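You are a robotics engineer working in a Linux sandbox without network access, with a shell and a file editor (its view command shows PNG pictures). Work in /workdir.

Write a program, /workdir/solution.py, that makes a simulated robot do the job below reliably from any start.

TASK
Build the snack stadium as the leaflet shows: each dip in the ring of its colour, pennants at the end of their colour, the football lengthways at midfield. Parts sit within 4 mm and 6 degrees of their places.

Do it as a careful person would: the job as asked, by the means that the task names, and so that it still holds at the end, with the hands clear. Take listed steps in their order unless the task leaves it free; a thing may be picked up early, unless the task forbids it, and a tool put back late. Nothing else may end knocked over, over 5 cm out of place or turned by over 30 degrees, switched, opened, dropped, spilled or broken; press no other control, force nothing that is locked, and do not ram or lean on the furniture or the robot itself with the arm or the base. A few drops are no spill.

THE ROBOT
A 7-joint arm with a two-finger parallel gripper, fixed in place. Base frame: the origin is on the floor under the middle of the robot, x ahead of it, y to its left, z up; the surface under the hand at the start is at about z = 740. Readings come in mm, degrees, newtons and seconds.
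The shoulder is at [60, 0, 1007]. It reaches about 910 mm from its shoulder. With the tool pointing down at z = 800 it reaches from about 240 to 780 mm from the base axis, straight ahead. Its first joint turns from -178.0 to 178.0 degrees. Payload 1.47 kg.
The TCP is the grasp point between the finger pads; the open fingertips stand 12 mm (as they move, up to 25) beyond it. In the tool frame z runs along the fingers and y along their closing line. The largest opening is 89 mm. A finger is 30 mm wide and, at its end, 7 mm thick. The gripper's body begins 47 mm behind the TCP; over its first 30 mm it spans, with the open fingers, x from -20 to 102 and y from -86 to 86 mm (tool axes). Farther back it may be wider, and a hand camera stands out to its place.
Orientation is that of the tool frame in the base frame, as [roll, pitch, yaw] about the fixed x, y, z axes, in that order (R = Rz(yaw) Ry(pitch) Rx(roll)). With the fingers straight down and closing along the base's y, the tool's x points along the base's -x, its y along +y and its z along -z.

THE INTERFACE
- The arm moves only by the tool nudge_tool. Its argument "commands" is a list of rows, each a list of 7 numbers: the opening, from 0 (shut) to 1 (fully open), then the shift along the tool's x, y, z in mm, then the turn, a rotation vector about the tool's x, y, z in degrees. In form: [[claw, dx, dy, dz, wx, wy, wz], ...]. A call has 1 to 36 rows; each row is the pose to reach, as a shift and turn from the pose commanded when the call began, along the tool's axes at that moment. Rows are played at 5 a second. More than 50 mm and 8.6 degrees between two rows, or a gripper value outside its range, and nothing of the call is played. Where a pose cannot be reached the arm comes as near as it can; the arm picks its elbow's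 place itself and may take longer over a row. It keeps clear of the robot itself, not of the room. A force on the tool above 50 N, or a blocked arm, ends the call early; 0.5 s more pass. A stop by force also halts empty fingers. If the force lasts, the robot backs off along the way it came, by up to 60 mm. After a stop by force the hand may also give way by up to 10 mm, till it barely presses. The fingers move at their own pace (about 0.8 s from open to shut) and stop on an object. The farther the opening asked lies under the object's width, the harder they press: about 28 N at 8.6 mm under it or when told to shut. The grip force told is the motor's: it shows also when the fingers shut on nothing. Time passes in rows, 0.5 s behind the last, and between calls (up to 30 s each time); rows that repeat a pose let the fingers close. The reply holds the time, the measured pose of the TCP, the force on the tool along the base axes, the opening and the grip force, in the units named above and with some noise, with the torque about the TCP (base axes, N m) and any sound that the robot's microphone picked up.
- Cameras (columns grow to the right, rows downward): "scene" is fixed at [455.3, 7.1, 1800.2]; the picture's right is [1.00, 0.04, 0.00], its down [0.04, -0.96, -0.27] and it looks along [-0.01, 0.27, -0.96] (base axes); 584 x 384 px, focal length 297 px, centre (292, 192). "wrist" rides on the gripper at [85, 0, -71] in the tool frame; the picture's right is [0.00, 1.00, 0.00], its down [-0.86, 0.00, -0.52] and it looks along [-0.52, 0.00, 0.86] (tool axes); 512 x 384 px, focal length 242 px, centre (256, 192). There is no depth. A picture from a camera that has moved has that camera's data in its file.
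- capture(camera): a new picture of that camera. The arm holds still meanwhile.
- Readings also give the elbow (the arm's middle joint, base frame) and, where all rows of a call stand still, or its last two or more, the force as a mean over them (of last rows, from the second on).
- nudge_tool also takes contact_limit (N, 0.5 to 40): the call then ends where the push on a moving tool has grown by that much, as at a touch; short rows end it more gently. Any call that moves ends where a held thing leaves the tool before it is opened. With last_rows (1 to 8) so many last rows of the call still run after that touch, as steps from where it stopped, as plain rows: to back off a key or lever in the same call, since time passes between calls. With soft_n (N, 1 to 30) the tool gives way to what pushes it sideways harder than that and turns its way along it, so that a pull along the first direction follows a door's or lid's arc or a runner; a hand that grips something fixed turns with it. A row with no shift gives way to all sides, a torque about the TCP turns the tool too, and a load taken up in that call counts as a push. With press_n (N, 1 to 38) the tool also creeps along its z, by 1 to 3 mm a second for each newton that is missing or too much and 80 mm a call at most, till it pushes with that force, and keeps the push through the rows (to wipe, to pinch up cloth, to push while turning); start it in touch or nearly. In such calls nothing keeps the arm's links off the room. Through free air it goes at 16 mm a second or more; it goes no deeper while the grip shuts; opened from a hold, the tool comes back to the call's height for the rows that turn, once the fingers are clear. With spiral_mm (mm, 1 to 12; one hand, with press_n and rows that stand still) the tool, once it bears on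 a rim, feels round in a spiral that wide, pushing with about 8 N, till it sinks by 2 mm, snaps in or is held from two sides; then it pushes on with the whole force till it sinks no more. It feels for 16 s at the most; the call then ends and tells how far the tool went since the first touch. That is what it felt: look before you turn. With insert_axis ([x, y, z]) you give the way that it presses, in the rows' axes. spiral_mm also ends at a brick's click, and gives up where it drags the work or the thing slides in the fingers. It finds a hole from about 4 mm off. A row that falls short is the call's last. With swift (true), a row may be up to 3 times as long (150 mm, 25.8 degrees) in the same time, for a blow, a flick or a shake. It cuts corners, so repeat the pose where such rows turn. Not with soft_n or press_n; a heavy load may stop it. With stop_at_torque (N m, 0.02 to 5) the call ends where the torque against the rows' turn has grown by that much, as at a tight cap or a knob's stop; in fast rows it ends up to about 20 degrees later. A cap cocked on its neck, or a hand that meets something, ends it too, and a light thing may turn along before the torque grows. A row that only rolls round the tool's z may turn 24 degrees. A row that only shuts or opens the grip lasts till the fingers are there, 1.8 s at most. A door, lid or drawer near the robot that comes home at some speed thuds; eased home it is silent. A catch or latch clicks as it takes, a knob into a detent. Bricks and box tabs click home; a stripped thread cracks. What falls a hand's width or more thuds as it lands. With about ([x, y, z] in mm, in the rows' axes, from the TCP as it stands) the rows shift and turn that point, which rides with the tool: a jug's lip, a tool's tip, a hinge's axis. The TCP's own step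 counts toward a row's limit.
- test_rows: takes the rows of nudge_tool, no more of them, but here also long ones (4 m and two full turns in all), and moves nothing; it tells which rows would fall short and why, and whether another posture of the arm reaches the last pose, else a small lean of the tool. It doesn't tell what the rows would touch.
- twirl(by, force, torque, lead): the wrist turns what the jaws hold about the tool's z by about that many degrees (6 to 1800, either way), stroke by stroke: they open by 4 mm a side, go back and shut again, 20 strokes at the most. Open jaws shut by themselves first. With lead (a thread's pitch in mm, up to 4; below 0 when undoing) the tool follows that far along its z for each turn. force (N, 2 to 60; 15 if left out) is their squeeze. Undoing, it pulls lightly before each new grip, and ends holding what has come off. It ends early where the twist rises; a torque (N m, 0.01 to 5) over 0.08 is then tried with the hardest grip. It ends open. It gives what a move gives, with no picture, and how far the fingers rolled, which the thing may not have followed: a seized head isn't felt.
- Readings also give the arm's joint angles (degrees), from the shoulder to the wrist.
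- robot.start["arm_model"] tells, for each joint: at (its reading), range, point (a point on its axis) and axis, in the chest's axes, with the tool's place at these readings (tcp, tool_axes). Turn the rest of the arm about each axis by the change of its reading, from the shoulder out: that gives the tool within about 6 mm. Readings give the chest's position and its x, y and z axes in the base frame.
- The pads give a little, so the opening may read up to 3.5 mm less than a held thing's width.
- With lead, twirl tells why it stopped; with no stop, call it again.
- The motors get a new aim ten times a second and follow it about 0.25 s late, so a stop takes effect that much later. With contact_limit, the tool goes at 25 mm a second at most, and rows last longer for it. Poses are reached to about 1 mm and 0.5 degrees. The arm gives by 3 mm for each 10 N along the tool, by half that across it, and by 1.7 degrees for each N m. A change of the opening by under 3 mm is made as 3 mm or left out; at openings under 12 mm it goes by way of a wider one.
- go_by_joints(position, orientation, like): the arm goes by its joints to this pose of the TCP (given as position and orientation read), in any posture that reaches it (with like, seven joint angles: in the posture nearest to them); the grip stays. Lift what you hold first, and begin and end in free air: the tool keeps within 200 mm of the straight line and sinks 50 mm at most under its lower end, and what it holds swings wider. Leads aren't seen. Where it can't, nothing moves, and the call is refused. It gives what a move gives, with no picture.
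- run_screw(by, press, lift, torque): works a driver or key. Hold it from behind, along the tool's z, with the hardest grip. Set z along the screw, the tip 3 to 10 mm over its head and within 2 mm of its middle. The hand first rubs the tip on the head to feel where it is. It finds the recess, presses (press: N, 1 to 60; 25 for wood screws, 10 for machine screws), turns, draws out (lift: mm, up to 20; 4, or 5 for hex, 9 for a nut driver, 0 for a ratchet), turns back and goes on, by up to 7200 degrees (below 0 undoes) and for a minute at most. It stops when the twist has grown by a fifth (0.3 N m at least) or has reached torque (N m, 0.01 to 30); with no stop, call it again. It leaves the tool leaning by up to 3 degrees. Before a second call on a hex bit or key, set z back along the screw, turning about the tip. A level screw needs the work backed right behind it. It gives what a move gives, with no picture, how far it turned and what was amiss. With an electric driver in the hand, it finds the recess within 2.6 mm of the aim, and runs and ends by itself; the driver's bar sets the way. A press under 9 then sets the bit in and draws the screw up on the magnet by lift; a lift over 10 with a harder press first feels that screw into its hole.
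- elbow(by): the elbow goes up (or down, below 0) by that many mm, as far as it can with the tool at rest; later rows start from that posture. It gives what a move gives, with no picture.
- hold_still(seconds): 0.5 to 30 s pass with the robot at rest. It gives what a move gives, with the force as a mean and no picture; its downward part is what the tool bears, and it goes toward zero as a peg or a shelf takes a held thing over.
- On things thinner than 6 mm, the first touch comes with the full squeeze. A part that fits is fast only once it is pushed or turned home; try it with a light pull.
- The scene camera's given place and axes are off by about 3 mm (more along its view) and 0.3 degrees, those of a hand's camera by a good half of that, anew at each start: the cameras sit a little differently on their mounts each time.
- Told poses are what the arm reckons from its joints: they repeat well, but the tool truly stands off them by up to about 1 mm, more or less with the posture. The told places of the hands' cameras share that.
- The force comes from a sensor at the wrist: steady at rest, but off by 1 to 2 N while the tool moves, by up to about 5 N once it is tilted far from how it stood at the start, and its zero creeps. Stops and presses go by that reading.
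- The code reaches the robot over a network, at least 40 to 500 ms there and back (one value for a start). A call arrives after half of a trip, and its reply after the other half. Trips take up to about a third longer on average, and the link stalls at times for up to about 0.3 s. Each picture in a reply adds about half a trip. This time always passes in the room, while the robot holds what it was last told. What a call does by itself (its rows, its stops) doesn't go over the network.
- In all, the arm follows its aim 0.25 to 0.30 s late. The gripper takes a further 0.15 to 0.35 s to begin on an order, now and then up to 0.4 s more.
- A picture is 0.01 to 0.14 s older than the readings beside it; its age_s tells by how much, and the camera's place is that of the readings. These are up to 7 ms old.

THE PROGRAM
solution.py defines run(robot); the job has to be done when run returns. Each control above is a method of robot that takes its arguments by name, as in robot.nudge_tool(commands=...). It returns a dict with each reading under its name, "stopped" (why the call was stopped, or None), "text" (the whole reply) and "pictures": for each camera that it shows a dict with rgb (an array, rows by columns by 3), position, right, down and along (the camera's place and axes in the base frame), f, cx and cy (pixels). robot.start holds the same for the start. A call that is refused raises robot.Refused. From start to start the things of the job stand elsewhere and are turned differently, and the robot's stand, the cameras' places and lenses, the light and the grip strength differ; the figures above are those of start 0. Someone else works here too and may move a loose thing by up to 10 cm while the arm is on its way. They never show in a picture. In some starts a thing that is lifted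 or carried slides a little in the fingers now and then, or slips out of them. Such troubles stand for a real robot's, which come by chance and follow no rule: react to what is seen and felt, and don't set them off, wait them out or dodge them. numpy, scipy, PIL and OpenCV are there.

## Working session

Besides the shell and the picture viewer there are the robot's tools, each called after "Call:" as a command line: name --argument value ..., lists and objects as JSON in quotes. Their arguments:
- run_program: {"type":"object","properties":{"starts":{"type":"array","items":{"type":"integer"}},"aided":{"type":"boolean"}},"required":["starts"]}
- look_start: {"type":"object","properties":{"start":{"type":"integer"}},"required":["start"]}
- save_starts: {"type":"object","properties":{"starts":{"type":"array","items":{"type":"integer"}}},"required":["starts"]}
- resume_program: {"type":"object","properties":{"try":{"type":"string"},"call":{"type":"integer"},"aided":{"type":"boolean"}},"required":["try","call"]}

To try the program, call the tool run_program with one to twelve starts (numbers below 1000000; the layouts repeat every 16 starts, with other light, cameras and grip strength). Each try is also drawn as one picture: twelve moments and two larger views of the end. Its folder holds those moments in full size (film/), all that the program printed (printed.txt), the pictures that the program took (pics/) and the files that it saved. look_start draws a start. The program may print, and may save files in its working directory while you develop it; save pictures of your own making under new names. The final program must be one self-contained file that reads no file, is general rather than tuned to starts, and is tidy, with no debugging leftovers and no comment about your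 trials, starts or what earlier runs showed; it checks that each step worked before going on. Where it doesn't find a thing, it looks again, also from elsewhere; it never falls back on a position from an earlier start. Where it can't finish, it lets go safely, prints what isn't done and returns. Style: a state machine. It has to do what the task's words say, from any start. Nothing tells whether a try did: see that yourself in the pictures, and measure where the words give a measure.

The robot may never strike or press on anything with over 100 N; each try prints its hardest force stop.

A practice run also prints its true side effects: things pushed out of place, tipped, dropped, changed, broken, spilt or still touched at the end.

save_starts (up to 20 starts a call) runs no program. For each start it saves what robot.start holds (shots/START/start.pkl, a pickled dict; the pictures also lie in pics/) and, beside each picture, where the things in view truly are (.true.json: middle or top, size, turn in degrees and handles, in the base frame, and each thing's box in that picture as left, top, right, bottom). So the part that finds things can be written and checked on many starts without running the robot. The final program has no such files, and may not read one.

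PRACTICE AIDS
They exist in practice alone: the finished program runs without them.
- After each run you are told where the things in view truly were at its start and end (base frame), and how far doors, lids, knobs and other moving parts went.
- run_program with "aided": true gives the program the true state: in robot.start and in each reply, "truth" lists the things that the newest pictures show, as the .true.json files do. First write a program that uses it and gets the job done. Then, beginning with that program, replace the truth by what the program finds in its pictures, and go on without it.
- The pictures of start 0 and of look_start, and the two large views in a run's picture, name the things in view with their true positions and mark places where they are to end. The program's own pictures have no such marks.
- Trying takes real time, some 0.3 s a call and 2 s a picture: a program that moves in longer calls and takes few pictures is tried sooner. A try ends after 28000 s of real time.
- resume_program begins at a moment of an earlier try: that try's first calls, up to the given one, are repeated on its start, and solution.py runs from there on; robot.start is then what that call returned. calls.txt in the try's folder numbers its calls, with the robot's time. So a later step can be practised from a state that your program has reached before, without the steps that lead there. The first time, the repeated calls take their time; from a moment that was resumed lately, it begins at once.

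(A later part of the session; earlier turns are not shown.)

```bash
cd /workdir; cat src/d_parts.py src/e_world.py
```

```text
# ---------------------------------------------------------------- parts and their places

FLIP = turn("x", 180)
PADS = (0, 0, 12)


@dataclass(eq=False)
class Grip:
    tool: np.ndarray
    width: float
    cost: float


def grips(width, heights, tilts, yaws=(0,), xs=(0,), cost=0.0):
    """Grips from above, the preferred values first. Tilt raises the camera's side about the closing line."""
    return [Grip(turn("z", yaw) @ shift(x, 0, height) @ FLIP @ about(PADS, turn("y", tilt)), width,
                 cost + 0.7 * i + 0.6 * j + 0.3 * k + 1.5 * n)
            for i, height in enumerate(heights) for j, tilt in enumerate(tilts)
            for k, x in enumerate(xs) for n, yaw in enumerate(yaws)]


@dataclass(eq=False)
class Kind:
    name: str
    shape: Shape
    period: int                 # it looks the same after this turn; 0 for a round thing
    cell: float = 2             # the grid on which it is searched
    stands: float = 0           # height of its foot over the table as it is supplied
    grips: list = field(default_factory=list)
    entry: float = 0            # how far over its seat it first meets what takes it
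    squeeze: float = 12         # how far under its width the jaws are asked to shut
    press: float = 6            # the push that counts as a touch
    wobble: tuple = (0.15, 0.3)  # how freely it turns between the pads, about the tool's x and z

    @property
    def turns(self):
        return [turn("z", angle) for angle in range(0, 360, self.period or 15)]


TILTS = (0, 10, 20, 28, 35, 42, -10, -20)
BOARD = Kind("board", board_shape(), 360, cell=8)
LEAFLET = Kind("leaflet", leaflet_shape(), 360, cell=8)
HOLDER = Kind("pennant holder", holder_shape(), 180, cell=3)
DIPS = {colour: Kind(colour + " dip", dip_shape(colour), 0, grips=grips(50, (35, 39), (0, 10, 20, 30, -10)),
                     entry=6, squeeze=5, press=4, wobble=(2, 0.1)) for colour in RINGS}
GOAL = Kind("goal post", goal_shape(), 180, entry=12.4,
            grips=grips(12, (72, 78), TILTS, yaws=(90,)) + grips(64, (80, 88), TILTS, cost=5))
FOOTBALL = Kind("football", football_shape(), 180, grips=grips(43.4, (29, 32), (0, 10, 20, 30, -10)),
                entry=1, squeeze=5.4, press=3, wobble=(2, 2))
TOWER = Kind("tower", tower_shape(), 90, grips=grips(36, (66, 73), TILTS), entry=30.3)
LONG_WALL = Kind("long wall", wall_shape(137.6), 180, cell=3, stands=8, entry=TOWER_HEIGHT,
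                 grips=grips(6, (54, 58, 62, 66), (22, 15, 30, 5), xs=(20, 12)))
SHORT_WALL = Kind("short wall", wall_shape(97.6), 180, cell=3, stands=8, entry=TOWER_HEIGHT,
                  grips=grips(6, (54, 58, 62, 65), (8, 15, 0, 25), xs=(15, 20, 26)))
SCOREBOARD = Kind("scoreboard", scoreboard_shape(), 180, grips=grips(22, (50, 56), TILTS), entry=14)
PENNANTS = {colour: Kind(colour + " pennant", pennant_shape(colour), 360, stands=6, entry=23, wobble=(0.15, 4),
                         grips=grips(12.2, (79, 85), TILTS, yaws=(0, 180))) for colour in ("blue", "orange")}
WALLS = (LONG_WALL, SHORT_WALL)


@dataclass(eq=False)
class Slot:
    step: int
    kind: Kind
    seat: np.ndarray
    attempts: int = 0

    def __str__(self):
        return "the {} at ({:.0f}, {:.0f}) on the board".format(self.kind.name, *self.seat[:2, 3])


def leaflet_steps():
    """Every part's seat on the board, whose x runs from the blue end to the orange one, in the leaflet's order."""
    slots = [Slot(2, DIPS[colour], shift(x, y, DECK + 0.5)) for colour, (x, y) in RINGS.items()]
    slots += [Slot(3, GOAL, shift(x, y, DECK + 0.5)) for x, y in GOAL_PEGS]
    slots += [Slot(4, FOOTBALL, shift(0, 0, DECK + 0.5))]
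    slots += [Slot(5, TOWER, shift(x, y, DECK)) for x, y in CORNERS]
    slots += [Slot(6, LONG_WALL, shift(0, y, DECK)) for y in (110, -110)]
    slots += [Slot(6, SHORT_WALL, flat(x, 0, DECK, 90)) for x in (150, -150)]
    slots += [Slot(7, SCOREBOARD, shift(0, 110, DECK + WALL_HEIGHT - SCOREBOARD.entry))]
    for x, y in CORNERS:
        kind = PENNANTS["orange" if x > 0 else "blue"]
        slots.append(Slot(8, kind, flat(x, y, DECK + TOWER_HEIGHT - kind.entry, 0 if x > 0 else 180)))
    return slots
# ---------------------------------------------------------------- what stands where

NOMINAL_TABLE = 740.0
ON_TABLE = (4, 4, 0.6, 0.15, 0.15, 5)


class Thing:
    """One thing. Its pose is kept relative to the board once it stands on it, and is None while it is lost."""

    def __init__(self, kind):
        self.kind, self.shape = kind, kind.shape
        self.base = self.local = self.last_seen = self.slot = None

    @property
    def at(self):
        return self.local if self.base is None or self.local is None else self.base.last_seen @ self.local

    def put(self, at, base=None):
        self.base, self.last_seen = base, at
        self.local = at if base is None else inv(base.last_seen) @ at

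    def lose(self):
        self.last_seen = self.last_seen if self.local is None else self.at
        self.base = self.local = self.slot = None


class Terrain:
    """The height of everything on the table, grown by each of three margins."""

    CELL, HALF, MARGINS = 2, 800, (2, 6, 14)

    def __init__(self, bodies, middle, floor):
        self.corner = middle[:2] - self.HALF
        heights = np.full((2 * self.HALF // self.CELL,) * 2, floor, np.float32)
        for shape, at in bodies:
            for corners, planes in shape.solids:
                cells = self.cells(apply(at, corners))
                grid = lattice(*(range(low, high + 1) for low, high in zip(cells.min(0), cells.max(0))))
                planes = planes @ inv(at)
                slack = 1.0 - (grid * self.CELL + self.corner) @ planes[:, :2].T - planes[:, 3]
                rising = planes[:, 2] > -1e-3
                top = (slack[:, rising] / planes[rising, 2].clip(1e-3)).min(1)
                foot = (slack[:, ~rising] / planes[~rising, 2]).max(1, initial=-1e9)
                keep = top > np.maximum(foot, floor)
                np.maximum.at(heights, tuple(grid[keep].astype(int).T), top[keep] - 1.0)
        self.maps = [cv2.dilate(heights, cv2.getStructuringElement(cv2.MORPH_ELLIPSE, (margin + 1,) * 2)) + margin
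                     for margin in self.MARGINS]

    def cells(self, points):
        return np.round((points[:, :2] - self.corner) / self.CELL).astype(int).clip(0, 2 * self.HALF // self.CELL - 1)

    def rise(self, points):
        """How far the points would have to rise to keep each margin."""
        i, j = self.cells(points).T
        return [(heights[i, j] - points[:, 2]).max() for heights in self.maps]


class World:
    def __init__(self, slots, middle):
        self.middle, self.ground = middle, shift(*middle)
        self.board = Thing(BOARD)
        kinds = sorted((slot.kind for slot in slots), key=lambda kind: -np.ptp(kind.shape.corners, axis=0).max())
        self.things = [self.board, Thing(LEAFLET), Thing(HOLDER)] + [Thing(kind) for kind in kinds]

    @property
    def table(self):
        return self.ground[2, 3]

    def level(self, T, height=0.0):
        """The pose, set upright at this height over the table."""
        T = inv(self.ground) @ T
        return self.ground @ flat(T[0, 3], T[1, 3], height, bearing(T[:3, 0]))

    def bodies(self, *without):
        return [(thing.shape, thing.at) for thing in self.things if thing.at is not None and thing not in without]

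    def terrain(self, *without):
        return Terrain(self.bodies(*without), self.middle, self.table)

    def lost(self):
        return [thing for thing in self.things if thing.at is None]

    def overlaps(self, shape, at):
        points = apply(at, shape.skin[::3])
        return any((other.depth(apply(inv(there), points)) > -2).mean() > 0.35 for other, there in self.bodies())

    def measure(self, thing, start, pictures, spread=ON_TABLE, reaches=(5, 3, 2, 1.5, 1.5), prior=None):
        """Fit the thing in the pictures; returns the fit and how well its paint matches there."""
        others = self.bodies(thing)
        found = fit(thing.shape, start, pictures, spread, others, reaches=reaches, prior=prior)
        if found.support < 0.75 and found.count >= 25 and 2 <= spread[0] <= 5:
            moves = start @ scatter(x=2 * spread[0], y=2 * spread[1], yaw=4 * bool(thing.kind.period)) @ inv(start)
            start = seek(thing.shape, start if prior is None else prior, pictures, moves, others)
            found = max(found, fit(thing.shape, start, pictures, spread, others, reaches=(2.5, 1.5, 1.5)), key=lambda f: f.support)
        return found, paint_match(thing.shape, found.at, pictures, others)

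    def find(self, things, pictures, middle, half):
        """Search the pictures for these lost things, within a square around middle."""
        sweeps = {}
        for kind in dict.fromkeys(thing.kind for thing in things):
            wanted = [thing for thing in things if thing.kind is kind]
            sweep = sweeps.setdefault(kind.cell, Sweep(pictures, middle, half, kind.cell))
            rest = shift(0, 0, self.table + kind.stands)
            spread = ON_TABLE if kind.cell < 4 else (16, 16, 3, 0.6, 0.6, 20)
            ranked = []
            for score, start in sweep.candidates(kind.shape, rest, kind.period, 2 * len(wanted) + 4):
                if self.overlaps(kind.shape, start):
                    continue
                start = self.level(start, kind.stands)
                if kind in PENNANTS.values():
                    start = max((start @ turn("z", yaw) for yaw in range(0, 360, 10)),
                                key=lambda T: paint_match(kind.shape, T, pictures))
                found, paint = self.measure(wanted[0], start, pictures, spread, (kind.cell + 2, 4, 3, 2, 1.5))
                if found.support > 0.4 and paint > 0.35:
                    ranked.append((score * found.support * paint, found.at))
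            for _, at in sorted(ranked, key=lambda entry: -entry[0]):
                if wanted and not self.overlaps(kind.shape, at):
                    wanted.pop().put(self.level(at, kind.stands))

    def anchor(self, picture):
        """Correct the picture's camera pose by where the board shows in it."""
        found, _ = self.measure(self.board, self.board.at, [picture], (2, 2, 2, 0.3, 0.3, 0.5))
        if found.support > 0.5:
            picture.camera = self.board.at @ inv(found.at) @ picture.camera

    def unmoved(self, thing, pictures):
        """Whether the pictures fail to show that the thing has left its place."""
        found = fit(thing.shape, thing.at, pictures, (1.5, 1.5, 1, 0.3, 0.3, 1.5), self.bodies(thing), reaches=(2.5, 1.5))
        return found.count < 25 or found.support > 0.45

    def confirm(self, thing, pictures):
        """Refresh where the thing stands. False where the pictures show that it is gone, None where they can't tell."""
        if thing.base is not None:
            found, paint = self.measure(thing, thing.at, pictures, (0.6, 0.6, 0.3, 0.2, 0.2, 1.5), (2.5, 1.5, 1.5))
        else:
            height = min((0, thing.kind.stands), key=lambda z: abs(self.table + z - thing.at[2, 3]))
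            found, paint = self.measure(thing, thing.at, pictures, prior=self.level(thing.at, height))
        if found.count < 25:
            return None
        if found.support < 0.4:
            return False if found.support < 0.25 or paint < 0.3 else None
        thing.put(found.at, thing.base)
        return True
```

```bash
cd /workdir; cat src/f_arm.py src/g_plan.py
```

```text
# ---------------------------------------------------------------- the arm

FULL_OPENING = 89.0
WRIST_BEHIND, WRIST_ASIDE, ARM_LENGTH = 247.0, 76.0, 648.0


class Interrupted(Exception):
    """A move ended before its goal."""


def eased(curve, mm, degrees):
    """Poses along curve(0..1) that start and end gently and lie no farther apart than this."""
    probes = [curve(s) for s in np.linspace(0, 1, 17)]
    steps = np.array([gap(a, b) for a, b in zip(probes, probes[1:])]) / (mm, degrees)
    way = np.r_[0, np.cumsum(steps.max(1) + 1e-6)]
    t = np.linspace(0, 1, int(np.ceil(1.5 * way[-1])) + 1)[1:]
    return [curve(s) for s in np.interp(way[-1] * (t - np.sin(2 * np.pi * t) / (4 * np.pi)), way, np.linspace(0, 1, 17))]


def straight(start, goal, mm=30, degrees=6):
    step = untwist(inv(start) @ goal)
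    return eased(lambda s: start @ twist(s * step), mm, degrees)


class Arm:
    def __init__(self, robot):
        self.robot = robot
        self.read(robot.start)
        self.aim, self.claw = self.at, self.opening
        self.shoulder = robot.start["chest position"] + np.array(robot.start["arm_model"]["point"][1]) @ np.array(robot.start["chest axes"])
        self.told_mount = inv(self.at) @ Picture(robot.start["pictures"]["wrist"]).camera
        self.mount = np.eye(4)

    def read(self, reply):
        self.at = pose(reply["position"], Rotation.from_euler("xyz", reply["orientation"], degrees=True).as_matrix())
        self.opening, self.stopped = reply["opening"], reply["stopped"]
        self.force, self.torque = np.array(reply["ft_force"]), np.array(reply["ft_torque"])

    def rows(self, poses):
        """The poses as rows from the aim; their rotation vectors run on smoothly past a half turn."""
        steps = [np.zeros(6)]
        for T in poses:
            step = untwist(inv(self.aim) @ T)
            other = np.r_[step[:3], step[3:] - 360 * unit(step[3:])]
            steps.append(min(step, other, key=lambda option: norm(option - steps[-1])))
        return [[float(np.clip(self.claw / FULL_OPENING, 0, 1)), *step.tolist()] for step in steps[1:]]

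    def play(self, poses, touch=None):
        """Run through the poses. Returns whether a push of touch newtons ended the move."""
        limits = {} if touch is None else {"contact_limit": touch}
        while poses:
            count = next((i for i, T in enumerate(poses[:36]) if i and gap(self.aim, T)[1] > 165), 36)
            part, poses = poses[:count], poses[count:]
            self.read(self.robot.nudge_tool(commands=self.rows(part), **limits))
            if touch and "as much as was asked" in (self.stopped or ""):
                way = [a @ twist(s * untwist(inv(a) @ b)) for a, b in zip([self.aim] + part, part) for s in np.linspace(0, 1, 16)]
                self.aim = min(way, key=lambda T: np.hypot(*gap(T, self.at)))
                return True
            distance, angle = gap(self.at, part[-1])
            if self.stopped or distance > 8 or angle > 3:
                self.aim = self.at
                raise Interrupted(self.stopped or "the arm fell short")
            self.aim = part[-1]
        return False

    def press(self, newtons, seconds, **manner):
        """Creep straight down till the push is this strong."""
        rows = self.rows([self.aim] * int(min(5 * seconds, 36)))
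        self.read(self.robot.nudge_tool(commands=rows, press_n=newtons, insert_axis=(-self.aim[2, :3]).tolist(), **manner))
        self.aim = self.at

    def settle(self, poses):
        """Run through the poses in free air and come to rest; the reading then trims the reckoned aim."""
        self.play(poses + poses[-1:] * 3)
        error = untwist(inv(self.aim) @ self.at)
        self.aim = self.aim @ twist(error * (1.0 if norm(error[:3]) > 1.5 else 0.4))

    def rest(self):
        self.play([self.aim] * 3)

    def set_jaws(self, opening):
        self.claw = opening
        self.play([self.aim] * 4)

    def look(self):
        shot = self.robot.capture(camera="wrist")["pictures"]["wrist"]
        return Picture(shot, self.mount, Picture(shot).camera @ inv(self.told_mount), self.opening)

    def polar(self, T):
        """Azimuth, radius and height about the shoulder, spin from the outward direction, and the hand's lean."""
        hand, offset = T @ FLIP, T[:3, 3] - self.shoulder
        lean = swing(hand[2, :3], UP)
        spin = wrap(bearing((hand @ inv(lean))[:3, 0]) - bearing(offset))
        return np.r_[bearing(offset), norm(offset[:2]), T[2, 3], spin, untwist(lean)[3:5]]

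    def unpolar(self, q):
        return flat(*self.shoulder[:2], q[2], q[0]) @ flat(q[1], 0, 0, q[3]) @ twist(np.r_[0, 0, 0, q[4:], 0]) @ FLIP

    def slack(self, T):
        """How much reach is to spare at this pose."""
        d = apply(inv(T), self.shoulder) + (0, 0, WRIST_BEHIND)
        return ARM_LENGTH - np.hypot(d[2], norm(d[:2]) - WRIST_ASIDE)

    def route(self, start, goal, terrain, points, lowest):
        """Up, round the shoulder and down, so that the points (tool frame) pass over everything."""
        a, b = self.polar(start), self.polar(goal)
        s = np.linspace(0, 1, 41)
        needs = []
        for q in a + np.outer(s, b - a):
            placed = apply(self.unpolar(q), points)
            needs.append(q[2] + max(0, terrain.rise(placed)[-1] + 8, lowest - placed[:, 2].min()))
        needs = np.maximum(needs, np.maximum(np.r_[needs[1:], 0], np.r_[0, needs[:-1]]))
        heights = np.minimum(np.maximum.accumulate(needs), np.maximum.accumulate(needs[::-1])[::-1])

        def over(t):
            q = a + t * (b - a)
            q[2] = np.interp(t, s, heights)
            return self.unpolar(q)

        return straight(start, over(0)) + eased(over, 42, 7.5) + straight(over(1), goal)

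    def reaches(self, poses):
        """Whether the robot says that it can follow these poses."""
        chosen = [poses[round(i)] for i in np.linspace(0, len(poses) - 1, min(36, len(poses)))]
        try:
            return not self.robot.test_rows(commands=self.rows(chosen)).get("would fall short")
        except self.robot.Refused:
            return False
# ---------------------------------------------------------------- choosing a grip

@dataclass
class Stance:
    """How the hand stands to a thing: which of the thing's like sides it faces, its lean, and its opening."""
    cost: float
    turned: np.ndarray
    lean: np.ndarray
    opening: float


@dataclass
class Plan:
    cost: float
    thing: Thing
    slot: Slot
    grip: Grip
    pick: Stance
    place: Stance


def crowding(terrain, tool, grip, opening):
    """The cost of having the hand here, both open and shut; infinite where it would touch something."""
    rise = np.max([terrain.rise(apply(tool, hand_shape(round(w)).skin)) for w in (opening, grip.width)], 0)
    return np.inf if rise[0] > 0 else 4.0 * (rise[1] > 0) + 1.0 * (rise[2] > 0)


def stances(arm, terrain, at, kind, grip, leans=(0,)):
    """The two best ways to have this grip on a thing of this kind at this pose."""
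    options = []
    for turned in kind.turns:
        for angle in leans:
            lean = about(PADS, turn("x", angle))
            tool = at @ turned @ grip.tool @ lean
            slack = min(arm.slack(tool), arm.slack(shift(0, 0, 130) @ tool))
            if slack < 8:
                continue
            _, radius, _, spin, *_ = arm.polar(tool)
            if abs(spin) < 170:
                cost = 0.6 * abs(angle) + 0.08 * max(0, 35 - slack) + 0.004 * abs(spin)
                cost += 0.08 * max(0, abs(spin) - np.interp(radius, [200, 320], [40, 125]))
                openings = [min(grip.width + room + 0.6 * abs(angle), FULL_OPENING) for room in (20, 14, 9)]
                options.append(min((Stance(cost + 0.8 * i + crowding(terrain, tool, grip, opening), turned, lean, opening)
                                    for i, opening in enumerate(openings)), key=lambda stance: stance.cost))
            break
    return sorted((stance for stance in options if stance.cost < np.inf), key=lambda stance: stance.cost)[:2]


def plans(arm, world, things, slots):
    """Ways to take one of the things to one of the slots, the best first."""
    found = []
    for thing in things:
        terrain = world.terrain(thing)
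        for grip in thing.kind.grips:
            picks = stances(arm, terrain, thing.at, thing.kind, grip, (0, 4, -4, 8, -8, 12, -12, 16, -16))
            for slot in slots if picks else ():
                if slot.kind is thing.kind:
                    places = stances(arm, terrain, world.board.at @ slot.seat, thing.kind, grip)
                    found += [Plan(grip.cost + pick.cost + place.cost + 3 * slot.attempts, thing, slot, grip, pick, place)
                              for pick in picks for place in places]
    return sorted(found, key=lambda plan: plan.cost)
```

```bash
cd /workdir; cat src/h_job.py
```

```text
# ---------------------------------------------------------------- the job

OVER_ALL = 128.0
MOST_ATTEMPTS = 6
MOST_MISHAPS = 20


class State(Enum):
    SURVEY = auto()
    CALIBRATE = auto()
    LOCATE = auto()
    CHOOSE = auto()
    SEARCH = auto()
    APPROACH = auto()
    GRASP = auto()
    CARRY = auto()
    ALIGN = auto()
    INSERT = auto()
    RELEASE = auto()
    VERIFY = auto()
    RECOVER = auto()
    PUT_BACK = auto()
    INSPECT = auto()
    FINISH = auto()
    END = auto()


def raised(T, mm):
    return shift(0, 0, mm) @ T


class Job:
    def __init__(self, robot):
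        self.arm = Arm(robot)
        self.slots = leaflet_steps()
        scene = Picture(robot.start["pictures"]["scene"])
        middle = scene.eye + scene.camera[:3, 2] * (NOMINAL_TABLE - scene.eye[2]) / scene.camera[2, 2]
        self.world = World(self.slots, middle)
        self.plan = self.held = self.source = None
        self.surveys = self.searches = self.inspections = self.mishaps = self.tries = 0
        self.calibrated, self.pictures = False, []

    def work(self, state=State.SURVEY):
        while state is not State.END:
            try:
                state = getattr(self, state.name.lower())()
            except (Interrupted, self.arm.robot.Refused) as reason:
                print("Interrupted in {}: {}".format(state.name, reason))
                self.mishaps += 1
                if state is State.APPROACH:
                    self.plan.slot.attempts += 1
                state = State.RECOVER if self.mishaps < MOST_MISHAPS + 5 else State.END
        self.report()

    # ---- helpers

    def open_slots(self):
        return [slot for slot in self.slots if not any(thing.slot is slot for thing in self.world.things)]

    def bulk(self):
        """Points on the hand and on what it holds, in the tool frame."""
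        points = hand_shape(round(max(self.arm.claw, self.arm.opening))).skin
        return points if self.held is None else np.r_[points, apply(self.held, self.plan.thing.shape.skin)]

    def terrain(self):
        return self.world.terrain(*([] if self.held is None else [self.plan.thing]))

    def above(self, T, terrain):
        """The pose, raised till hand and load are over everything."""
        points = apply(T, self.bulk())
        return raised(T, max(0, terrain.rise(points)[-1] + 8, self.world.table + OVER_ALL - points[:, 2].min()))

    def travel(self, goal, over=OVER_ALL):
        terrain = self.terrain()
        self.arm.settle(self.arm.route(self.arm.aim, self.above(goal, terrain), terrain, self.bulk(), self.world.table + over))

    def lower(self, goal, touch=5):
        """Go straight to the goal where nothing should be in the way."""
        if self.arm.play(straight(self.arm.aim, goal, 12), touch):
            raise Interrupted("something is in the way")
        self.arm.settle([goal])

    def view(self, point, spin, tilt, distance):
        """A tool pose from which the wrist camera sees the point clear of the fingers."""
        heading = bearing(point - self.arm.shoulder) + spin
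        tool = flat(*point, heading) @ FLIP @ turn("y", tilt)
        return tool @ shift(*-self.arm.told_mount[:3, 3] - distance * unit(np.array([-0.4, 0, 0.92])))

    def look_around(self, point, spins, distance):
        pictures = []
        tilt = np.interp(norm((point - self.arm.shoulder)[:2]), [250, 500, 800], [0, 25, 38])
        for spin in sorted(spins, reverse=bool(self.arm.polar(self.arm.aim)[3] > 0)):
            self.travel(self.view(point, spin, tilt, distance))
            pictures.append(self.arm.look())
        return pictures

    def watch(self, picture, point):
        """Check the board and the loose things around the point; what is gone becomes lost."""
        for thing in self.world.things:
            wanted = thing.at is not None and thing.base is None and thing.kind is not LEAFLET
            if wanted and not (self.held is not None and thing is self.plan.thing):
                near = norm(apply(thing.at, thing.shape.corners)[:, :2] - point[:2], axis=1).min() < 170
                measured = thing in (self.world.board, self.plan.thing) or near and not self.world.unmoved(thing, [picture])
                if near and measured and self.world.confirm(thing, [picture]) is False:
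                    thing.lose()

    def pick_pose(self):
        plan = self.plan
        return plan.thing.at @ plan.pick.turned @ plan.grip.tool @ plan.pick.lean

    def built_in(self, kind, point):
        """The part of this kind that sits nearest to the point."""
        placed = [thing for thing in self.world.things if thing.kind is kind and thing.slot]
        return min(placed, key=lambda thing: norm(thing.at[:2, 3] - point[:2]))

    def bearers(self):
        """The parts that are to take the held one."""
        kind, seat = self.plan.slot.kind, self.world.board.at @ self.plan.slot.seat
        if kind in WALLS:
            return [self.built_in(TOWER, apply(seat, (x, 0, 0))) for x in (-130, 130)]
        if kind is SCOREBOARD:
            return [self.built_in(LONG_WALL, seat[:3, 3])]
        return [self.built_in(TOWER, seat[:3, 3])] if kind in PENNANTS.values() else []

    def target(self):
        """Where the held part is to end, going by where its bearers really stand."""
        kind, seat = self.plan.slot.kind, self.world.board.at @ self.plan.slot.seat
        bearers = [inv(seat) @ thing.at for thing in self.bearers()]
        if kind in WALLS:
            a, b = (min(apply(T, circle(11, TOWER_HEIGHT, n=4)), key=lambda p: abs(p[0])) for T in bearers)
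            seat = seat @ flat(*(a + b)[:2] / 2, 0, bearing(b - a))
        elif kind is SCOREBOARD:
            seat = seat @ shift(0, apply(bearers[0], (0, 0, WALL_HEIGHT))[1], 0)
        elif bearers:
            seat = seat @ shift(*apply(bearers[0], (0, 0, TOWER_HEIGHT))[:2], 0)
        return seat @ self.plan.place.turned

    def place_pose(self, height=0.0):
        return raised(self.target(), height) @ inv(self.held)

    def misplacement(self, thing, slot):
        """How far (mm, degrees) the thing's middle is from where it should be."""
        seat, middle = self.world.board.at @ slot.seat, thing.shape.middle
        turns = thing.kind.turns if thing.kind.period else [turn("z", bearing((inv(seat) @ thing.at)[:3, 0]))]
        return min((gap(seat @ turned @ middle, thing.at @ middle) for turned in turns), key=lambda errors: errors[1])

    def check_grip(self):
        if abs(self.arm.opening - self.plan.grip.width) > 3:
            raise Interrupted("the {} is not in the hand".format(self.plan.thing.kind.name))

    def measure_held(self, picture):
        """Take the part's place in the hand from the picture where it has slid since it was gripped."""
        kind, tool = self.plan.thing.kind, picture.tool
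        expected, spread = tool @ self.held, (0.7 if kind in WALLS else 3, 0.6, 3, kind.wobble[0], 3, kind.wobble[1])
        found = fit(kind.shape, expected, [picture], spread, frame=tool, reaches=(3, 2, 1.5, 1.5))
        if found.support < 0.6:
            start = seek(kind.shape, expected, [picture], tool @ scatter(x=6, z=12, pitch=10) @ inv(tool))
            other = fit(kind.shape, start, [picture], spread, frame=tool, reaches=(3, 2, 1.5, 1.5))
            found = other if other.support > found.support + 0.1 else found
        distance, angle = gap(expected @ kind.shape.middle, found.at @ kind.shape.middle)
        if found.support > 0.3 and (distance > 2 or angle > 2):
            self.held = inv(tool) @ found.at
        self.plan.thing.put(tool @ self.held)

    # ---- states

    def survey(self):
        """Look the whole table over, from other places each time, for whatever is lost."""
        arm, world = self.arm, self.world
        self.surveys += 1
        offset = (0, 9, -9)[self.surveys % 3 - 1]
        side = np.sign(arm.polar(arm.aim)[0] - bearing(world.middle - arm.shoulder))
        stations = [(450, 33, 415, a) for a in (40, 13, -13, -40)] + [(640, 33, 415, a) for a in (-46, -23)]
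        stations += [(805, 62, 525, -12), (640, 33, 415, 0), (805, 62, 525, 12), (640, 33, 415, 23), (640, 33, 415, 46)]
        arm.set_jaws(FULL_OPENING)
        self.pictures = []
        for radius, tilt, distance, azimuth in stations:
            spot = flat(*arm.shoulder[:2], world.table, bearing(world.middle - arm.shoulder) + side * azimuth + offset)
            self.travel(self.view(apply(spot, (radius, 0, 0)), 0, tilt, distance), over=275)
            self.pictures.append(arm.look())
        if self.calibrated:
            return State.LOCATE
        world.find([thing for thing in world.lost() if thing.kind in (BOARD, LEAFLET)], self.pictures, world.middle, 600)
        if world.board.at is not None:
            return State.CALIBRATE
        return State.SURVEY if self.surveys < 4 else State.FINISH

    def calibrate(self):
        """Learn the wrist camera's true mount and the table's plane from views of the board."""
        arm, world = self.arm, self.world
        pictures, fits = [], []
        for spin, tilt, distance in ((-130, 0, 255), (-45, 22, 225), (45, 0, 255), (130, 22, 225), (0, 10, 225)):
            self.travel(self.view(apply(world.board.at, (0, 0, DECK)), spin, tilt, distance))
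            pictures.append(arm.look())
            fits.append(world.measure(world.board, world.board.at, pictures[-1:], (5, 5, 5, 1, 1, 2))[0])
            if fits[-1].support < 0.5:
                world.board.lose()
                return State.SURVEY if self.surveys < 4 else State.FINISH
        arm.mount, world.ground = calibrate(pictures, fits)
        world.board.put(world.ground)
        self.pictures += pictures
        for picture in self.pictures:
            picture.camera = picture.camera @ arm.mount
        self.calibrated = True
        return State.LOCATE

    def locate(self):
        """Find in the survey's pictures whatever is lost."""
        world = self.world
        for thing in world.things:
            if thing.at is not None and thing.base is None and world.confirm(thing, self.pictures) is False:
                thing.lose()
        world.find(world.lost(), self.pictures, world.middle, 600)
        if world.lost() and self.surveys < 2 or world.board.at is None and self.surveys < 4:
            return State.SURVEY
        return State.FINISH if world.board.at is None else State.CHOOSE

    def search(self):
        """Look for each lost thing around where it was, and then everywhere."""
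        world = self.world
        self.searches += 1
        for thing in world.lost():
            if thing.at is None and thing.last_seen is not None:
                point = np.r_[thing.last_seen[:2, 3], world.table]
                self.arm.set_jaws(FULL_OPENING)
                pictures = self.look_around(point, (-50, 0, 50), 330)
                world.find(world.lost(), pictures, point, 150 + norm(thing.shape.corners, axis=1).max())
        if any(thing.last_seen is not None for thing in world.lost()):
            for thing in world.lost():
                thing.last_seen = None
            return State.SURVEY
        return State.CHOOSE

    def choose(self):
        """Take the next open seat of the leaflet's first unfinished step, and a part and grip for it."""
        arm, world = self.arm, self.world
        if self.mishaps >= MOST_MISHAPS:
            return State.FINISH
        if any(thing.last_seen is not None for thing in world.lost()):
            return State.SEARCH if self.searches < 20 else State.FINISH
        waiting = self.open_slots()
        if not waiting:
            return State.INSPECT
        slots = [slot for slot in waiting if slot.step == waiting[0].step and slot.attempts < MOST_ATTEMPTS]
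        things = [thing for thing in world.things
                  if thing.at is not None and thing.slot is None and any(slot.kind is thing.kind for slot in slots)]
        for self.plan in plans(arm, world, things, slots)[:25]:
            terrain, hand = world.terrain(self.plan.thing), hand_shape(round(self.plan.pick.opening)).skin
            pick, place = self.pick_pose(), self.target() @ self.plan.grip.tool
            lowest = world.table + OVER_ALL
            if arm.reaches(arm.route(arm.aim, pick, terrain, hand, lowest) + arm.route(pick, place, terrain, hand, lowest)):
                return State.APPROACH
        return State.FINISH

    def approach(self):
        """Come down around the part in stages, and look at each whether all is still as it was."""
        arm, world, plan = self.arm, self.world, self.plan
        arm.claw = plan.pick.opening
        self.travel(self.pick_pose())
        top = apply(plan.thing.at, plan.thing.shape.corners)[:, 2].max()
        low = top + 15 - apply(self.pick_pose(), self.bulk())[:, 2].min()
        for height in (low, 0, None):
            picture = arm.look()
            self.watch(picture, plan.thing.at[:3, 3])
            if any(thing.last_seen is not None for thing in world.lost()):
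                return State.CHOOSE
            if height is not None:
                if crowding(world.terrain(plan.thing), self.pick_pose(), plan.grip, plan.pick.opening) == np.inf:
                    plan.slot.attempts += 0.5
                    return State.CHOOSE
                self.lower(raised(self.pick_pose(), height))
        distance, angle = gap(arm.at, self.pick_pose())
        if distance > 4 or angle > 5:
            plan.slot.attempts += 0.5
            return State.CHOOSE
        return State.GRASP

    def grasp(self):
        arm, plan = self.arm, self.plan
        plan.slot.attempts += 1
        self.source = plan.thing.at @ plan.pick.turned
        self.held = inv(plan.grip.tool)
        offset = apply(inv(arm.at), apply(self.source, plan.grip.tool[:3, 3]))
        self.held = shift(offset[0], 0, offset[2]) @ self.held
        arm.set_jaws(max(0, plan.grip.width - plan.thing.kind.squeeze))
        self.check_grip()
        self.tries = 0
        offset = (inv(self.target()) @ self.source)[:3, 3]
        if norm(offset[:2]) < 3 and offset[2] < plan.thing.kind.entry - 3:
            return State.INSERT
        if arm.play(straight(arm.aim, raised(arm.aim, 30), 10), touch=5):
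            return State.PUT_BACK
        self.check_grip()
        return State.CARRY

    def carry(self):
        self.travel(self.place_pose())
        self.check_grip()
        return State.ALIGN

    def align(self):
        """Measure part and seat in one picture, first from high up and then from just over the seat."""
        arm, world, kind = self.arm, self.world, self.plan.thing.kind
        for height in (kind.entry + 12, None):
            picture = arm.look()
            self.measure_held(picture)
            if world.confirm(world.board, [picture]) is False:
                return State.PUT_BACK
            for thing in self.bearers():
                world.confirm(thing, [picture])
            if height is not None:
                self.lower(self.place_pose(height))
                self.check_grip()
        return State.INSERT

    def start_wall(self):
        """Feed the end under the camera into its slot, push it home there, and tip the other end into its own.

        An end that lands on its tower shows in the torque, and the wall's place in the hand is corrected by it.
        """
        arm, kind, seat = self.arm, self.plan.thing.kind, self.target()
        half = kind.shape.corners[:, 0].max()

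        def tool(near, far, along, end=1, sway=0.0):
            pitch, yaw = np.degrees(np.array([far - near, end * sway]) / (2 * half))
            wall = seat @ shift(along, sway / 2, kind.entry + (near + far) / 2) @ turn("z", yaw) @ turn("y", pitch)
            return wall @ inv(self.held)

        stages = [((6, 15, -2), (-6, 3, -2), 1), ((-6, 3, 1.1), (-6, -6, 1.1), -1), ((-6, -6, 0.3), (-14, -14, 0.3), -1)]
        arm.settle(straight(arm.aim, tool(*stages[0][0]), 5))
        free = np.r_[arm.force, arm.torque]
        sways = min(1 + 0.3 * self.tries, 2.2) * np.sin(np.arange(26) * np.pi / 3) * (np.arange(26) < 18)
        for start, goal, end in stages:
            way = [tool(*place, end, sway) for place, sway in zip(np.linspace(start, goal, len(sways)), sways)]
            jammed = arm.play(straight(arm.aim, way[0], 1) + way + way[-1:], touch=7)
            force, torque = (np.r_[arm.force, arm.torque] - free).reshape(2, 3) @ seat[:3, :3]
            if jammed:
                self.held = self.held @ shift(2, 0, 0)
                return False
            if abs(torque[1]) > 0.2 and force[2] > 1.3:
                end = -np.sign(torque[1])
                corner, pads = apply(inv(seat) @ arm.at @ self.held, (end * half, 0, 0)), apply(inv(self.held), PADS)
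                pivot = np.degrees((corner[2] - kind.entry + 0.5) / (corner[0] - pads[0]))
                self.held = self.held @ about(pads, turn("y", pivot)) @ shift(2.5 * end, 0, 0)
                return False
        return True

    def height_over(self, seat):
        return (inv(seat) @ self.arm.at @ self.held)[2, 3]

    def press_home(self, seat, entry):
        """Press the part down with a yielding hand; where it stands on a rim, feel round for the hole."""
        for newtons in (8, 12, 20):
            self.arm.press(newtons, 1.5 + self.height_over(seat) / 14, soft_n=1)
            self.check_grip()
            if self.height_over(seat) > entry - 4:
                self.arm.press(10, 2, spiral_mm=4)
                self.check_grip()
            if self.height_over(seat) < 3:
                break
        self.arm.press(3, 1.6, soft_n=1)

    def insert(self):
        """Put the part into its seat; where it won't go in, lift it and aim anew."""
        arm, kind, seat = self.arm, self.plan.thing.kind, self.target()
        self.tries += 1
        if kind.entry < 10:
            arm.play(straight(arm.aim, self.place_pose(-2), 6), kind.press)
            arm.rest()
            self.check_grip()
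        elif self.height_over(seat) < kind.entry:
            self.press_home(seat, kind.entry)
        elif kind not in WALLS:
            arm.settle(straight(arm.aim, self.place_pose(kind.entry + 3), 5))
            self.press_home(seat, kind.entry)
        elif self.start_wall():
            self.press_home(seat, kind.entry)
        if self.height_over(seat) < np.clip(kind.entry - 6, 2.5, 24):
            return State.RELEASE
        if arm.play(straight(arm.aim, self.place_pose(kind.entry + 15), 8), touch=5 + arm.force[2].clip(0)):
            return State.RELEASE
        return State.ALIGN if self.tries < 6 else State.PUT_BACK

    def let_go(self, opening):
        """Open the hand and draw it up clear of the part."""
        arm, thing = self.arm, self.plan.thing
        thing.put(arm.at @ self.held)
        self.held = None
        arm.set_jaws(opening)
        top = apply(thing.at, thing.shape.corners)[:, 2].max()
        arm.settle(straight(arm.aim, raised(arm.aim, top + 30 - apply(arm.aim, self.bulk())[:, 2].min()), 15))

    def release(self):
        self.let_go(self.plan.place.opening)
        return State.VERIFY

    def verify(self):
        world, thing, slot = self.world, self.plan.thing, self.plan.slot
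        picture = self.arm.look()
        world.confirm(world.board, [picture])
        found, _ = world.measure(thing, self.target(), [picture], (2, 2, 0.5, 0.3, 0.3, 3))
        if found.support < 0.35:
            thing.lose()
            return State.CHOOSE
        thing.put(found.at, world.board)
        distance, angle = self.misplacement(thing, slot)
        if distance < 2.8 and angle < 4:
            thing.slot = slot
        return State.CHOOSE

    def put_back(self):
        """Return the held part to where it was taken from."""
        arm = self.arm
        self.travel(self.source @ inv(self.held))
        self.measure_held(arm.look())
        arm.settle(straight(arm.aim, raised(self.source, 40) @ inv(self.held), 15))
        arm.play(straight(arm.aim, raised(self.source, -3) @ inv(self.held), 8), 4)
        if self.height_over(self.source) > 5:
            self.press_home(self.source, self.height_over(self.source))
        self.let_go(self.plan.pick.opening)
        return State.CHOOSE

    def recover(self):
        """Back away upward, and carry on with the part if it is still in the hand."""
        arm = self.arm
        arm.rest()
        if self.held is not None and abs(arm.opening - self.plan.grip.width) > 3:
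            self.plan.thing.put(arm.at @ self.held)
            self.plan.thing.lose()
            self.held = None
            arm.set_jaws(self.plan.pick.opening)
        arm.settle(straight(arm.aim, self.above(arm.aim, self.terrain()), 15))
        if self.held is None:
            return State.CHOOSE
        self.tries += 1
        return State.CARRY if self.tries < 3 and self.mishaps < MOST_MISHAPS else State.PUT_BACK

    def inspect(self):
        """Look the finished stadium over from all sides; a part that is out of place is done again."""
        world = self.world
        self.inspections += 1
        self.arm.set_jaws(FULL_OPENING)
        pictures = self.look_around(apply(world.board.at, (0, 0, DECK)), (-110, -35, 35, 110), 330)
        for picture in pictures:
            world.anchor(picture)
        for thing in world.things:
            if thing.slot:
                found, _ = world.measure(thing, thing.at, pictures, (2, 2, 1, 0.3, 0.3, 3))
                thing.put(found.at, world.board)
                distance, angle = self.misplacement(thing, thing.slot)
                if found.count > 40 and found.support < 0.25:
                    thing.lose()
                elif distance > 3.5 or angle > 5:
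                    thing.slot = None
        return State.CHOOSE if self.open_slots() and self.inspections < 3 else State.FINISH

    def finish(self):
        self.arm.settle(straight(self.arm.aim, self.above(self.arm.aim, self.terrain())))
        return State.END

    def report(self):
        for slot in self.open_slots():
            print("Not done:", slot)
        if not self.open_slots():
            print("The snack stadium is built.")


def run(robot):
    Job(robot).work()
```

```bash
cd /workdir; cat dev/harness.py dev/lib.py dev/resume.py dev/build.py dev/dl.sh dev/ed.py; cat tmp/stop2.py tmp/stop3.py; ls; ls tries 2>/dev/null | tail -30
```

```text
# ---- development harness
import pickle as _pk, time as _tm, traceback as _tb
np.set_printoptions(precision=2, suppress=True, linewidth=200)
_LOG=[]; _ST={'state':'','job':None,'t':0}; _out=open('debug.txt','w')
def _p(*a): print('%6.1f'%_ST['t'],*a,file=_out,flush=True)
class _R:
    def __init__(s,r): s.r=r; s.start=r.start; s.Refused=r.Refused; s.n=0
    def __getattr__(s,name):
        def call(**kw):
            a=getattr(s.r,name)(**kw); s.n+=1; _ST['t']=a.get('time',_ST['t']); j=_ST['job']
            if name=='capture':
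                c=a['pictures'][kw['camera']]
                _LOG.append(dict(kind='pic',n=s.n,t=_ST['t'],state=_ST['state'],shot=dict(c,rgb=cv2.imencode('.png',c['rgb'])[1]),truth=a.get('truth'),opening=j.arm.opening,mount=j.arm.mount,told=j.arm.told_mount,held=j.held,table=j.world.table,
                    cur=j.world.things.index(j.plan.thing) if j.plan else None,things=[(t.kind.name,t.at,t.slot is not None) for t in j.world.things]))
                _p('   pic',len(_LOG)-1,'call',s.n)
            elif name=='test_rows':
                if a.get('would fall short'): _p('   test:',a['text'][:200])
            elif name=='nudge_tool':
                extra=[l for l in a['text'].split('\n') if l.split(':')[0] not in('time','position','orientation','ft_force','ft_torque','opening','grasp_force','joint angles','elbow','chest position','chest axes','mean force',"joints allow a turn about the tool's z of")]
                if _ST['state'] in('insert','grasp','release','put_back') or extra:
                    e=''
                    if j.held is not None and _ST['state']=='insert':
                        T=pose(a['position'],Rotation.from_euler('xyz',a['orientation'],degrees=True).as_matrix()); e=untwist(inv(j.target())@T@j.held)
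                        e=str(e)+' F%s M%s'%(j.target()[:3,:3].T@a['ft_force'],j.target()[:3,:3].T@a['ft_torque'])
                    else: e='z%.1f F%s M%s'%(a['position'][2],a['ft_force'],a['ft_torque'])
                    _p('   c%d'%s.n,len(kw['commands']),''.join(k[:2]+str(round(v,1)) for k,v in kw.items() if k not in('commands','insert_axis')),e,'w%.1f g%.0f'%(a['opening'],a['grasp_force']),' | '.join(extra).replace('the force on the tool changed by as much as was asked; the commanded pose now lies on the row\'s line, as far along as the tool got','TOUCH')[:250])
            return a
        return call
import copy as _cp, os as _os
_SN={}
def _snap(j,name):
    W=j.world; pl=j.plan; ix=W.things.index
    if j.arm.robot.n not in _SN or name not in('finish',): _SN[j.arm.robot.n]=dict(state=name,aim=j.arm.aim,claw=j.arm.claw,mount=j.arm.mount,told=j.arm.told_mount,shoulder=j.arm.shoulder,ground=W.ground,middle=W.middle,
      things=[(None if t.base is None else ix(t.base),t.local,t.last_seen,None if t.slot is None else j.slots.index(t.slot)) for t in W.things],
      plan=None if pl is None else (ix(pl.thing),j.slots.index(pl.slot),(pl.grip.tool,pl.grip.width,pl.grip.cost),vars(pl.pick),vars(pl.place)),held=j.held,source=j.source,calibrated=j.calibrated)
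def _restore(robot,d):
    st=dict(robot.start); st.update(d['start']); robot=_R(robot); robot.start=dict(d['start'],**{k:v for k,v in robot.start.items() if k not in('pictures','arm_model')}); robot.n=d['n']
    j=Job(robot); W=j.world; j.arm.aim,j.arm.claw,j.arm.mount,j.arm.told_mount,j.arm.shoulder=d['aim'],d['claw'],d['mount'],d['told'],d['shoulder']; W.ground,W.middle=d['ground'],d['middle']
    for t,(b,l,s,k) in zip(W.things,d['things']): t.base,t.local,t.last_seen,t.slot=None if b is None else W.things[b],l,s,None if k is None else j.slots[k]
    if d['plan']: a,b,g,p,q=d['plan']; j.plan=Plan(0,W.things[a],j.slots[b],Grip(*g),Stance(**p),Stance(**q))
    j.held,j.source,j.calibrated,j.surveys=d['held'],d['source'],d['calibrated'],1; _ST['job']=j
    return j
_STOP=lambda j,name: False
def _wrap(name):
    f=getattr(Job,name)
    def g(self):
        _snap(self,name)
        if _STOP(self,name): return State.END
        _ST['state']=name; _ST['job']=self; t0=_tm.process_time(); _p(name.upper(),'call',self.arm.robot.n); r=f(self); pl=self.plan
        if name=='choose' and r is State.APPROACH:
            _p('  ',pl.slot,'cost %.1f grip %.1f pick %.1f place %.1f open %d/%d'%(pl.cost,pl.grip.cost,pl.pick.cost,pl.place.cost,pl.pick.opening,pl.place.opening),'at',pl.grip.tool[:3,3],'pick',self.arm.polar(self.pick_pose()).round(),'place',self.arm.polar(self.target()@pl.grip.tool).round(),'cpu %.1f'%(_tm.process_time()-t0))
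        if name in('survey','search','locate'): _p('   lost',[t.kind.name for t in self.world.lost()],'cpu %.1f'%(_tm.process_time()-t0))
        if name=='calibrate': _p('   mount',untwist(self.arm.mount),'table',self.world.table)
        if name=='verify' and pl.thing.at is not None: _p('   placed',pl.thing.kind.name,untwist(inv(self.world.board.at@pl.slot.seat@pl.place.turned)@pl.thing.at),'OK' if pl.thing.slot else 'BAD')
        if name=='inspect':
            for t in self.world.things:
                if t.slot: _p('   final',t.kind.name,np.round(self.misplacement(t,t.slot),1))
        return r
    setattr(Job,name,g)
for _s in State:
    if _s is not State.END: _wrap(_s.name.lower())
_measure=World.measure
def _m(self,thing,start,*a,**k):
    f,p=_measure(self,thing,start,*a,**k); j=_ST['job']
    if _ST['state'] not in('survey','locate') and (f.count>=25 and f.support<.45 or _ST['state'] in('verify','align','inspect','search') or j.plan and thing is j.plan.thing): _p('     fit',thing.kind.name,'s%.2f p%.2f n%d'%(f.support,p,f.count),untwist(inv(start)@f.at))
    return f,p
World.measure=_m
_mh=Job.measure_held
def _h(self,picture):
    k=self.plan.thing.kind; h=self.held; r=_mh(self,picture); f=fit(k.shape,picture.tool@h,[picture],(3,.6,3,k.wobble[0],3,k.wobble[1]),frame=picture.tool,reaches=(3,2,1.5,1.5)); _p('     held s%.2f n%d'%(f.support,f.count),untwist(inv(picture.tool)@f.at@inv(h)),'SLID %s'%untwist(self.held@inv(h)) if self.held is not h else ''); return r
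Job.measure_held=_h
_print=print
def print(*a,**k):
    if 'file' not in k: _p('!!',*a)
    _print(*a,**k)
def run(robot):
    try:
        if '_RESUME' in globals(): j=_restore(robot,_RESUME); _go(j,State[_RESUME['state'].upper()])
        else: Job(_R(robot)).work()
    except Exception: print(_tb.format_exc())
    finally: _pk.dump(_LOG,open('log.pkl','wb')); _pk.dump(_SN,open('snaps.pkl','wb'))
def _go(j,state): j.work(state)
import sys,pickle,time; sys.path.insert(0,'dev'); sys.path.insert(0,'tmp')
import build
open('tmp/sol.py','w').write(build.text())
from sol import *
from sv import RUN,load,sheet,crop
np.set_printoptions(precision=2,suppress=True,linewidth=170)
def pic(c,mount=np.eye(4),name=''):
    return Picture(c) if c['rgb'].shape[1]!=512 else Picture(c,mount,c['at'],c['opening'])
def draw(p,bodies,others=(),box=None,k=2,gain=1.3,pad=12,maxs=640):
    uvs=[visible_edges(s,T,p,[b for b in list(bodies)+list(others) if b[1] is not T])[1] for s,T in bodies]; uv=np.concatenate(uvs)
    if box=='auto' and len(uv):
        lo=np.maximum(uv.min(0)-pad,0).astype(int); hi=(uv.max(0)+pad).astype(int); k=min(8,maxs/(hi-lo).max())
    else: lo=np.array([0,0]); hi=np.array(p.image.shape[1::-1])
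    im=np.clip(p.image[lo[1]:hi[1],lo[0]:hi[0],::-1]*gain,0,255).astype(np.uint8); im=cv2.resize(im,None,fx=k,fy=k,interpolation=cv2.INTER_CUBIC)
    for u in (uv-lo+.5)*k-.5: cv2.circle(im,tuple(np.round(u).astype(int)),1 if k>1.5 else 0,(255,0,255),-1)
    return im
def dims(make,par,free,views,reaches=(3,2,1.5,1.5,1.2),refit=None):
    """views: list of [pictures, T, others]; refit: spread for the pose of each view"""
    par=dict(par)
    for reach in reaches:
        s=make(**par); S=[make(**dict(par,**{k:par[k]+1e-3})) for k in free]; H=np.eye(len(free))*.05; g=np.zeros(len(free)); res=[]
        for v in views:
            if len(v)==3: v.append(v[1])
            if refit is not None: v[1]=fit(s,v[1],v[0],refit,v[2],reaches=(reach,),prior=v[3]).at
            T=v[1]; JJ=[];RR=[];WW=[]
            for p in v[0]:
                pts,uv,n=visible_edges(s,T,p,v[2])
                if not len(pts): continue
                e=apply(inv(T),p.eye); P0=apply(T,s.outline(e)[0]); idx=norm(P0[None]-pts[:,None],axis=2).argmin(1)
                o,st=nearest_edges(p,uv,n,reach); cols=[]
                for q in S:
                    P1=apply(T,q.outline(e)[0]); j=idx if len(P1)==len(P0) else None
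                    if j is None: raise Exception('count')
                    cols.append(((p.project(P1[j])-uv)*n).sum(1)*1e3)
                if refit is not None:
                    for i in range(6): cols.append(((p.project(apply(T@twist(np.eye(6)[i]*1e-3)@inv(T),pts))-uv)*n).sum(1)*1e3)
                JJ.append(np.array(cols).T); RR.append(o); WW.append(np.clip((st-2)/12,0,1)/(1+(o/(.4*reach))**2)**2); res+=list(o[st>8])
            if not JJ: continue
            J,r,w=map(np.concatenate,(JJ,RR,WW)); h=J.T@(J*w[:,None]); b=J.T@(w*r); m=len(free)
            if refit is not None:
                K=inv(h[m:,m:]+np.diag(1/np.square(refit))); H+=h[:m,:m]-h[:m,m:]@K@h[m:,:m]; g+=b[:m]
            else: H+=h; g+=b
        d=np.linalg.solve(H,g)*1.3
        for k,x in zip(free,d): par[k]+=x
    print('med %.2f n %d'%(np.median(np.abs(res)),len(res)),' '.join('%s=%.2f(%.2f)'%(k,par[k],x) for k,x in zip(free,np.sqrt(np.diag(inv(H)))*.5)))
    return par
def log(run): return pickle.load(open(f'runs/{run}/log.pkl','rb'))
KINDS={k.name:k for k in [BOARD,LEAFLET,HOLDER,GOAL,FOOTBALL,TOWER,LONG_WALL,SHORT_WALL,SCOREBOARD,*DIPS.values(),*PENNANTS.values()]}
def lpic(e,mount=None):
    shot=dict(e['shot'],rgb=cv2.imdecode(e['shot']['rgb'],1))
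    if shot['rgb'].shape[1]!=512: return Picture(shot)
    return Picture(shot,e['mount'] if mount is None else mount,Picture(shot).camera@inv(e['told']),e['opening'])
def lbodies(e): return [(KINDS[n].shape,T) for n,T,_ in e['things'] if T is not None]
class _FakeRobot:
    Refused=Exception
    def __init__(s): s.start=pickle.load(open('shots/0/start.pkl','rb'))
def snaps(run): return pickle.load(open(f'runs/{run}/snaps.pkl','rb'))
def job(run,n):
    d=snaps(run)[n]; j=Job(_FakeRobot()); W=j.world
    j.arm.aim,j.arm.claw,j.arm.mount,j.arm.told_mount,j.arm.shoulder=d['aim'],d['claw'],d['mount'],d['told'],d['shoulder']; j.arm.at=j.arm.aim; W.ground,W.middle=d['ground'],d['middle']
    for t,(b,l,s,k) in zip(W.things,d['things']): t.base,t.local,t.last_seen,t.slot=None if b is None else W.things[b],l,s,None if k is None else j.slots[k]
    if d['plan']: a,b,g,p,q=d['plan']; j.plan=Plan(0,W.things[a],j.slots[b],Grip(*g),Stance(**p),Stance(**q))
    j.held,j.source=d['held'],d['source']; return j
"""usage: resume.py RUN CALL [extra.py]: builds solution.py that carries on from that snapshot"""
import sys,pickle,base64,zlib,re; sys.path.insert(0,'dev'); import build, numpy as np
run,n=sys.argv[1],int(sys.argv[2]); d=pickle.load(open(f'runs/{run}/snaps.pkl','rb'))[n]
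s=pickle.load(open('shots/0/start.pkl','rb'))
s={k:v for k,v in s.items() if k!='truth'}
for c in s['pictures'].values(): c['rgb']=np.zeros_like(c['rgb'])
d['start']=s; d['n']=n
t=build.text()+'\n\n'+open('dev/harness.py').read()+'\nimport base64,zlib\n_RESUME=_pk.loads(zlib.decompress(base64.b64decode(%r)))\n'%base64.b64encode(zlib.compress(pickle.dumps(d)))
for f in sys.argv[3:]: t+='\n'+open(f).read()
open('solution.py','w').write(t); compile(t,'solution.py','exec'); print('resume',d['state'],n)
import glob,sys
def text(upto='z'):
    fs=['src/_head.py']+sorted(f for f in glob.glob('src/[a-z]*.py') if f[4]<=upto)
    return '\n\n\n'.join(open(f).read().strip('\n') for f in fs)+'\n'
if __name__=='__main__':
    t=text()
    for extra in sys.argv[1:]: t+='\n\n'+open(extra).read()
    open('solution.py','w').write(t); compile(t,'solution.py','exec'); print(t.count('\n'),'lines')
#!/bin/bash
# usage: dl.sh run from_t to_t
sed -e 's/mean force: \[[^]]*\]\( | \)\?//' -e "s/joints allow a turn about the tool's z of: \[[^]]*\]\( | \)\?//" runs/$1/debug.txt | awk -v a=$2 -v b=$3 '$1>=a && $1<=b' | grep -Ev '^ *[0-9.]+ +c[0-9]+ [0-9]+ z[0-9.]+ F.* g[0-9]+ *$' | cut -c1-230
def sub(f,a,b):
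    f='src/'+f if '/' not in f else f
    s=open(f).read(); assert s.count(a)==1,(f,a,s.count(a)); open(f,'w').write(s.replace(a,b))
def cut(f,a,b,new):
    f='src/'+f if '/' not in f else f
    s=open(f).read(); assert s.count(a)==1,(f,a,s.count(a)); i=s.index(a); k=s.index(b,i+1) if b else len(s); open(f,'w').write(s[:i]+new+s[k:])
_STOP=lambda j,name: _ST['t']>1700
_STOP=lambda j,name: name=='choose'
def _go(j,state):
    j.held=j.held@shift(6,0,0)
    j.measure_held=lambda p: None
    j.work(state)
dev
pics
runs
shots
solution.py
src
start0
tmp
```

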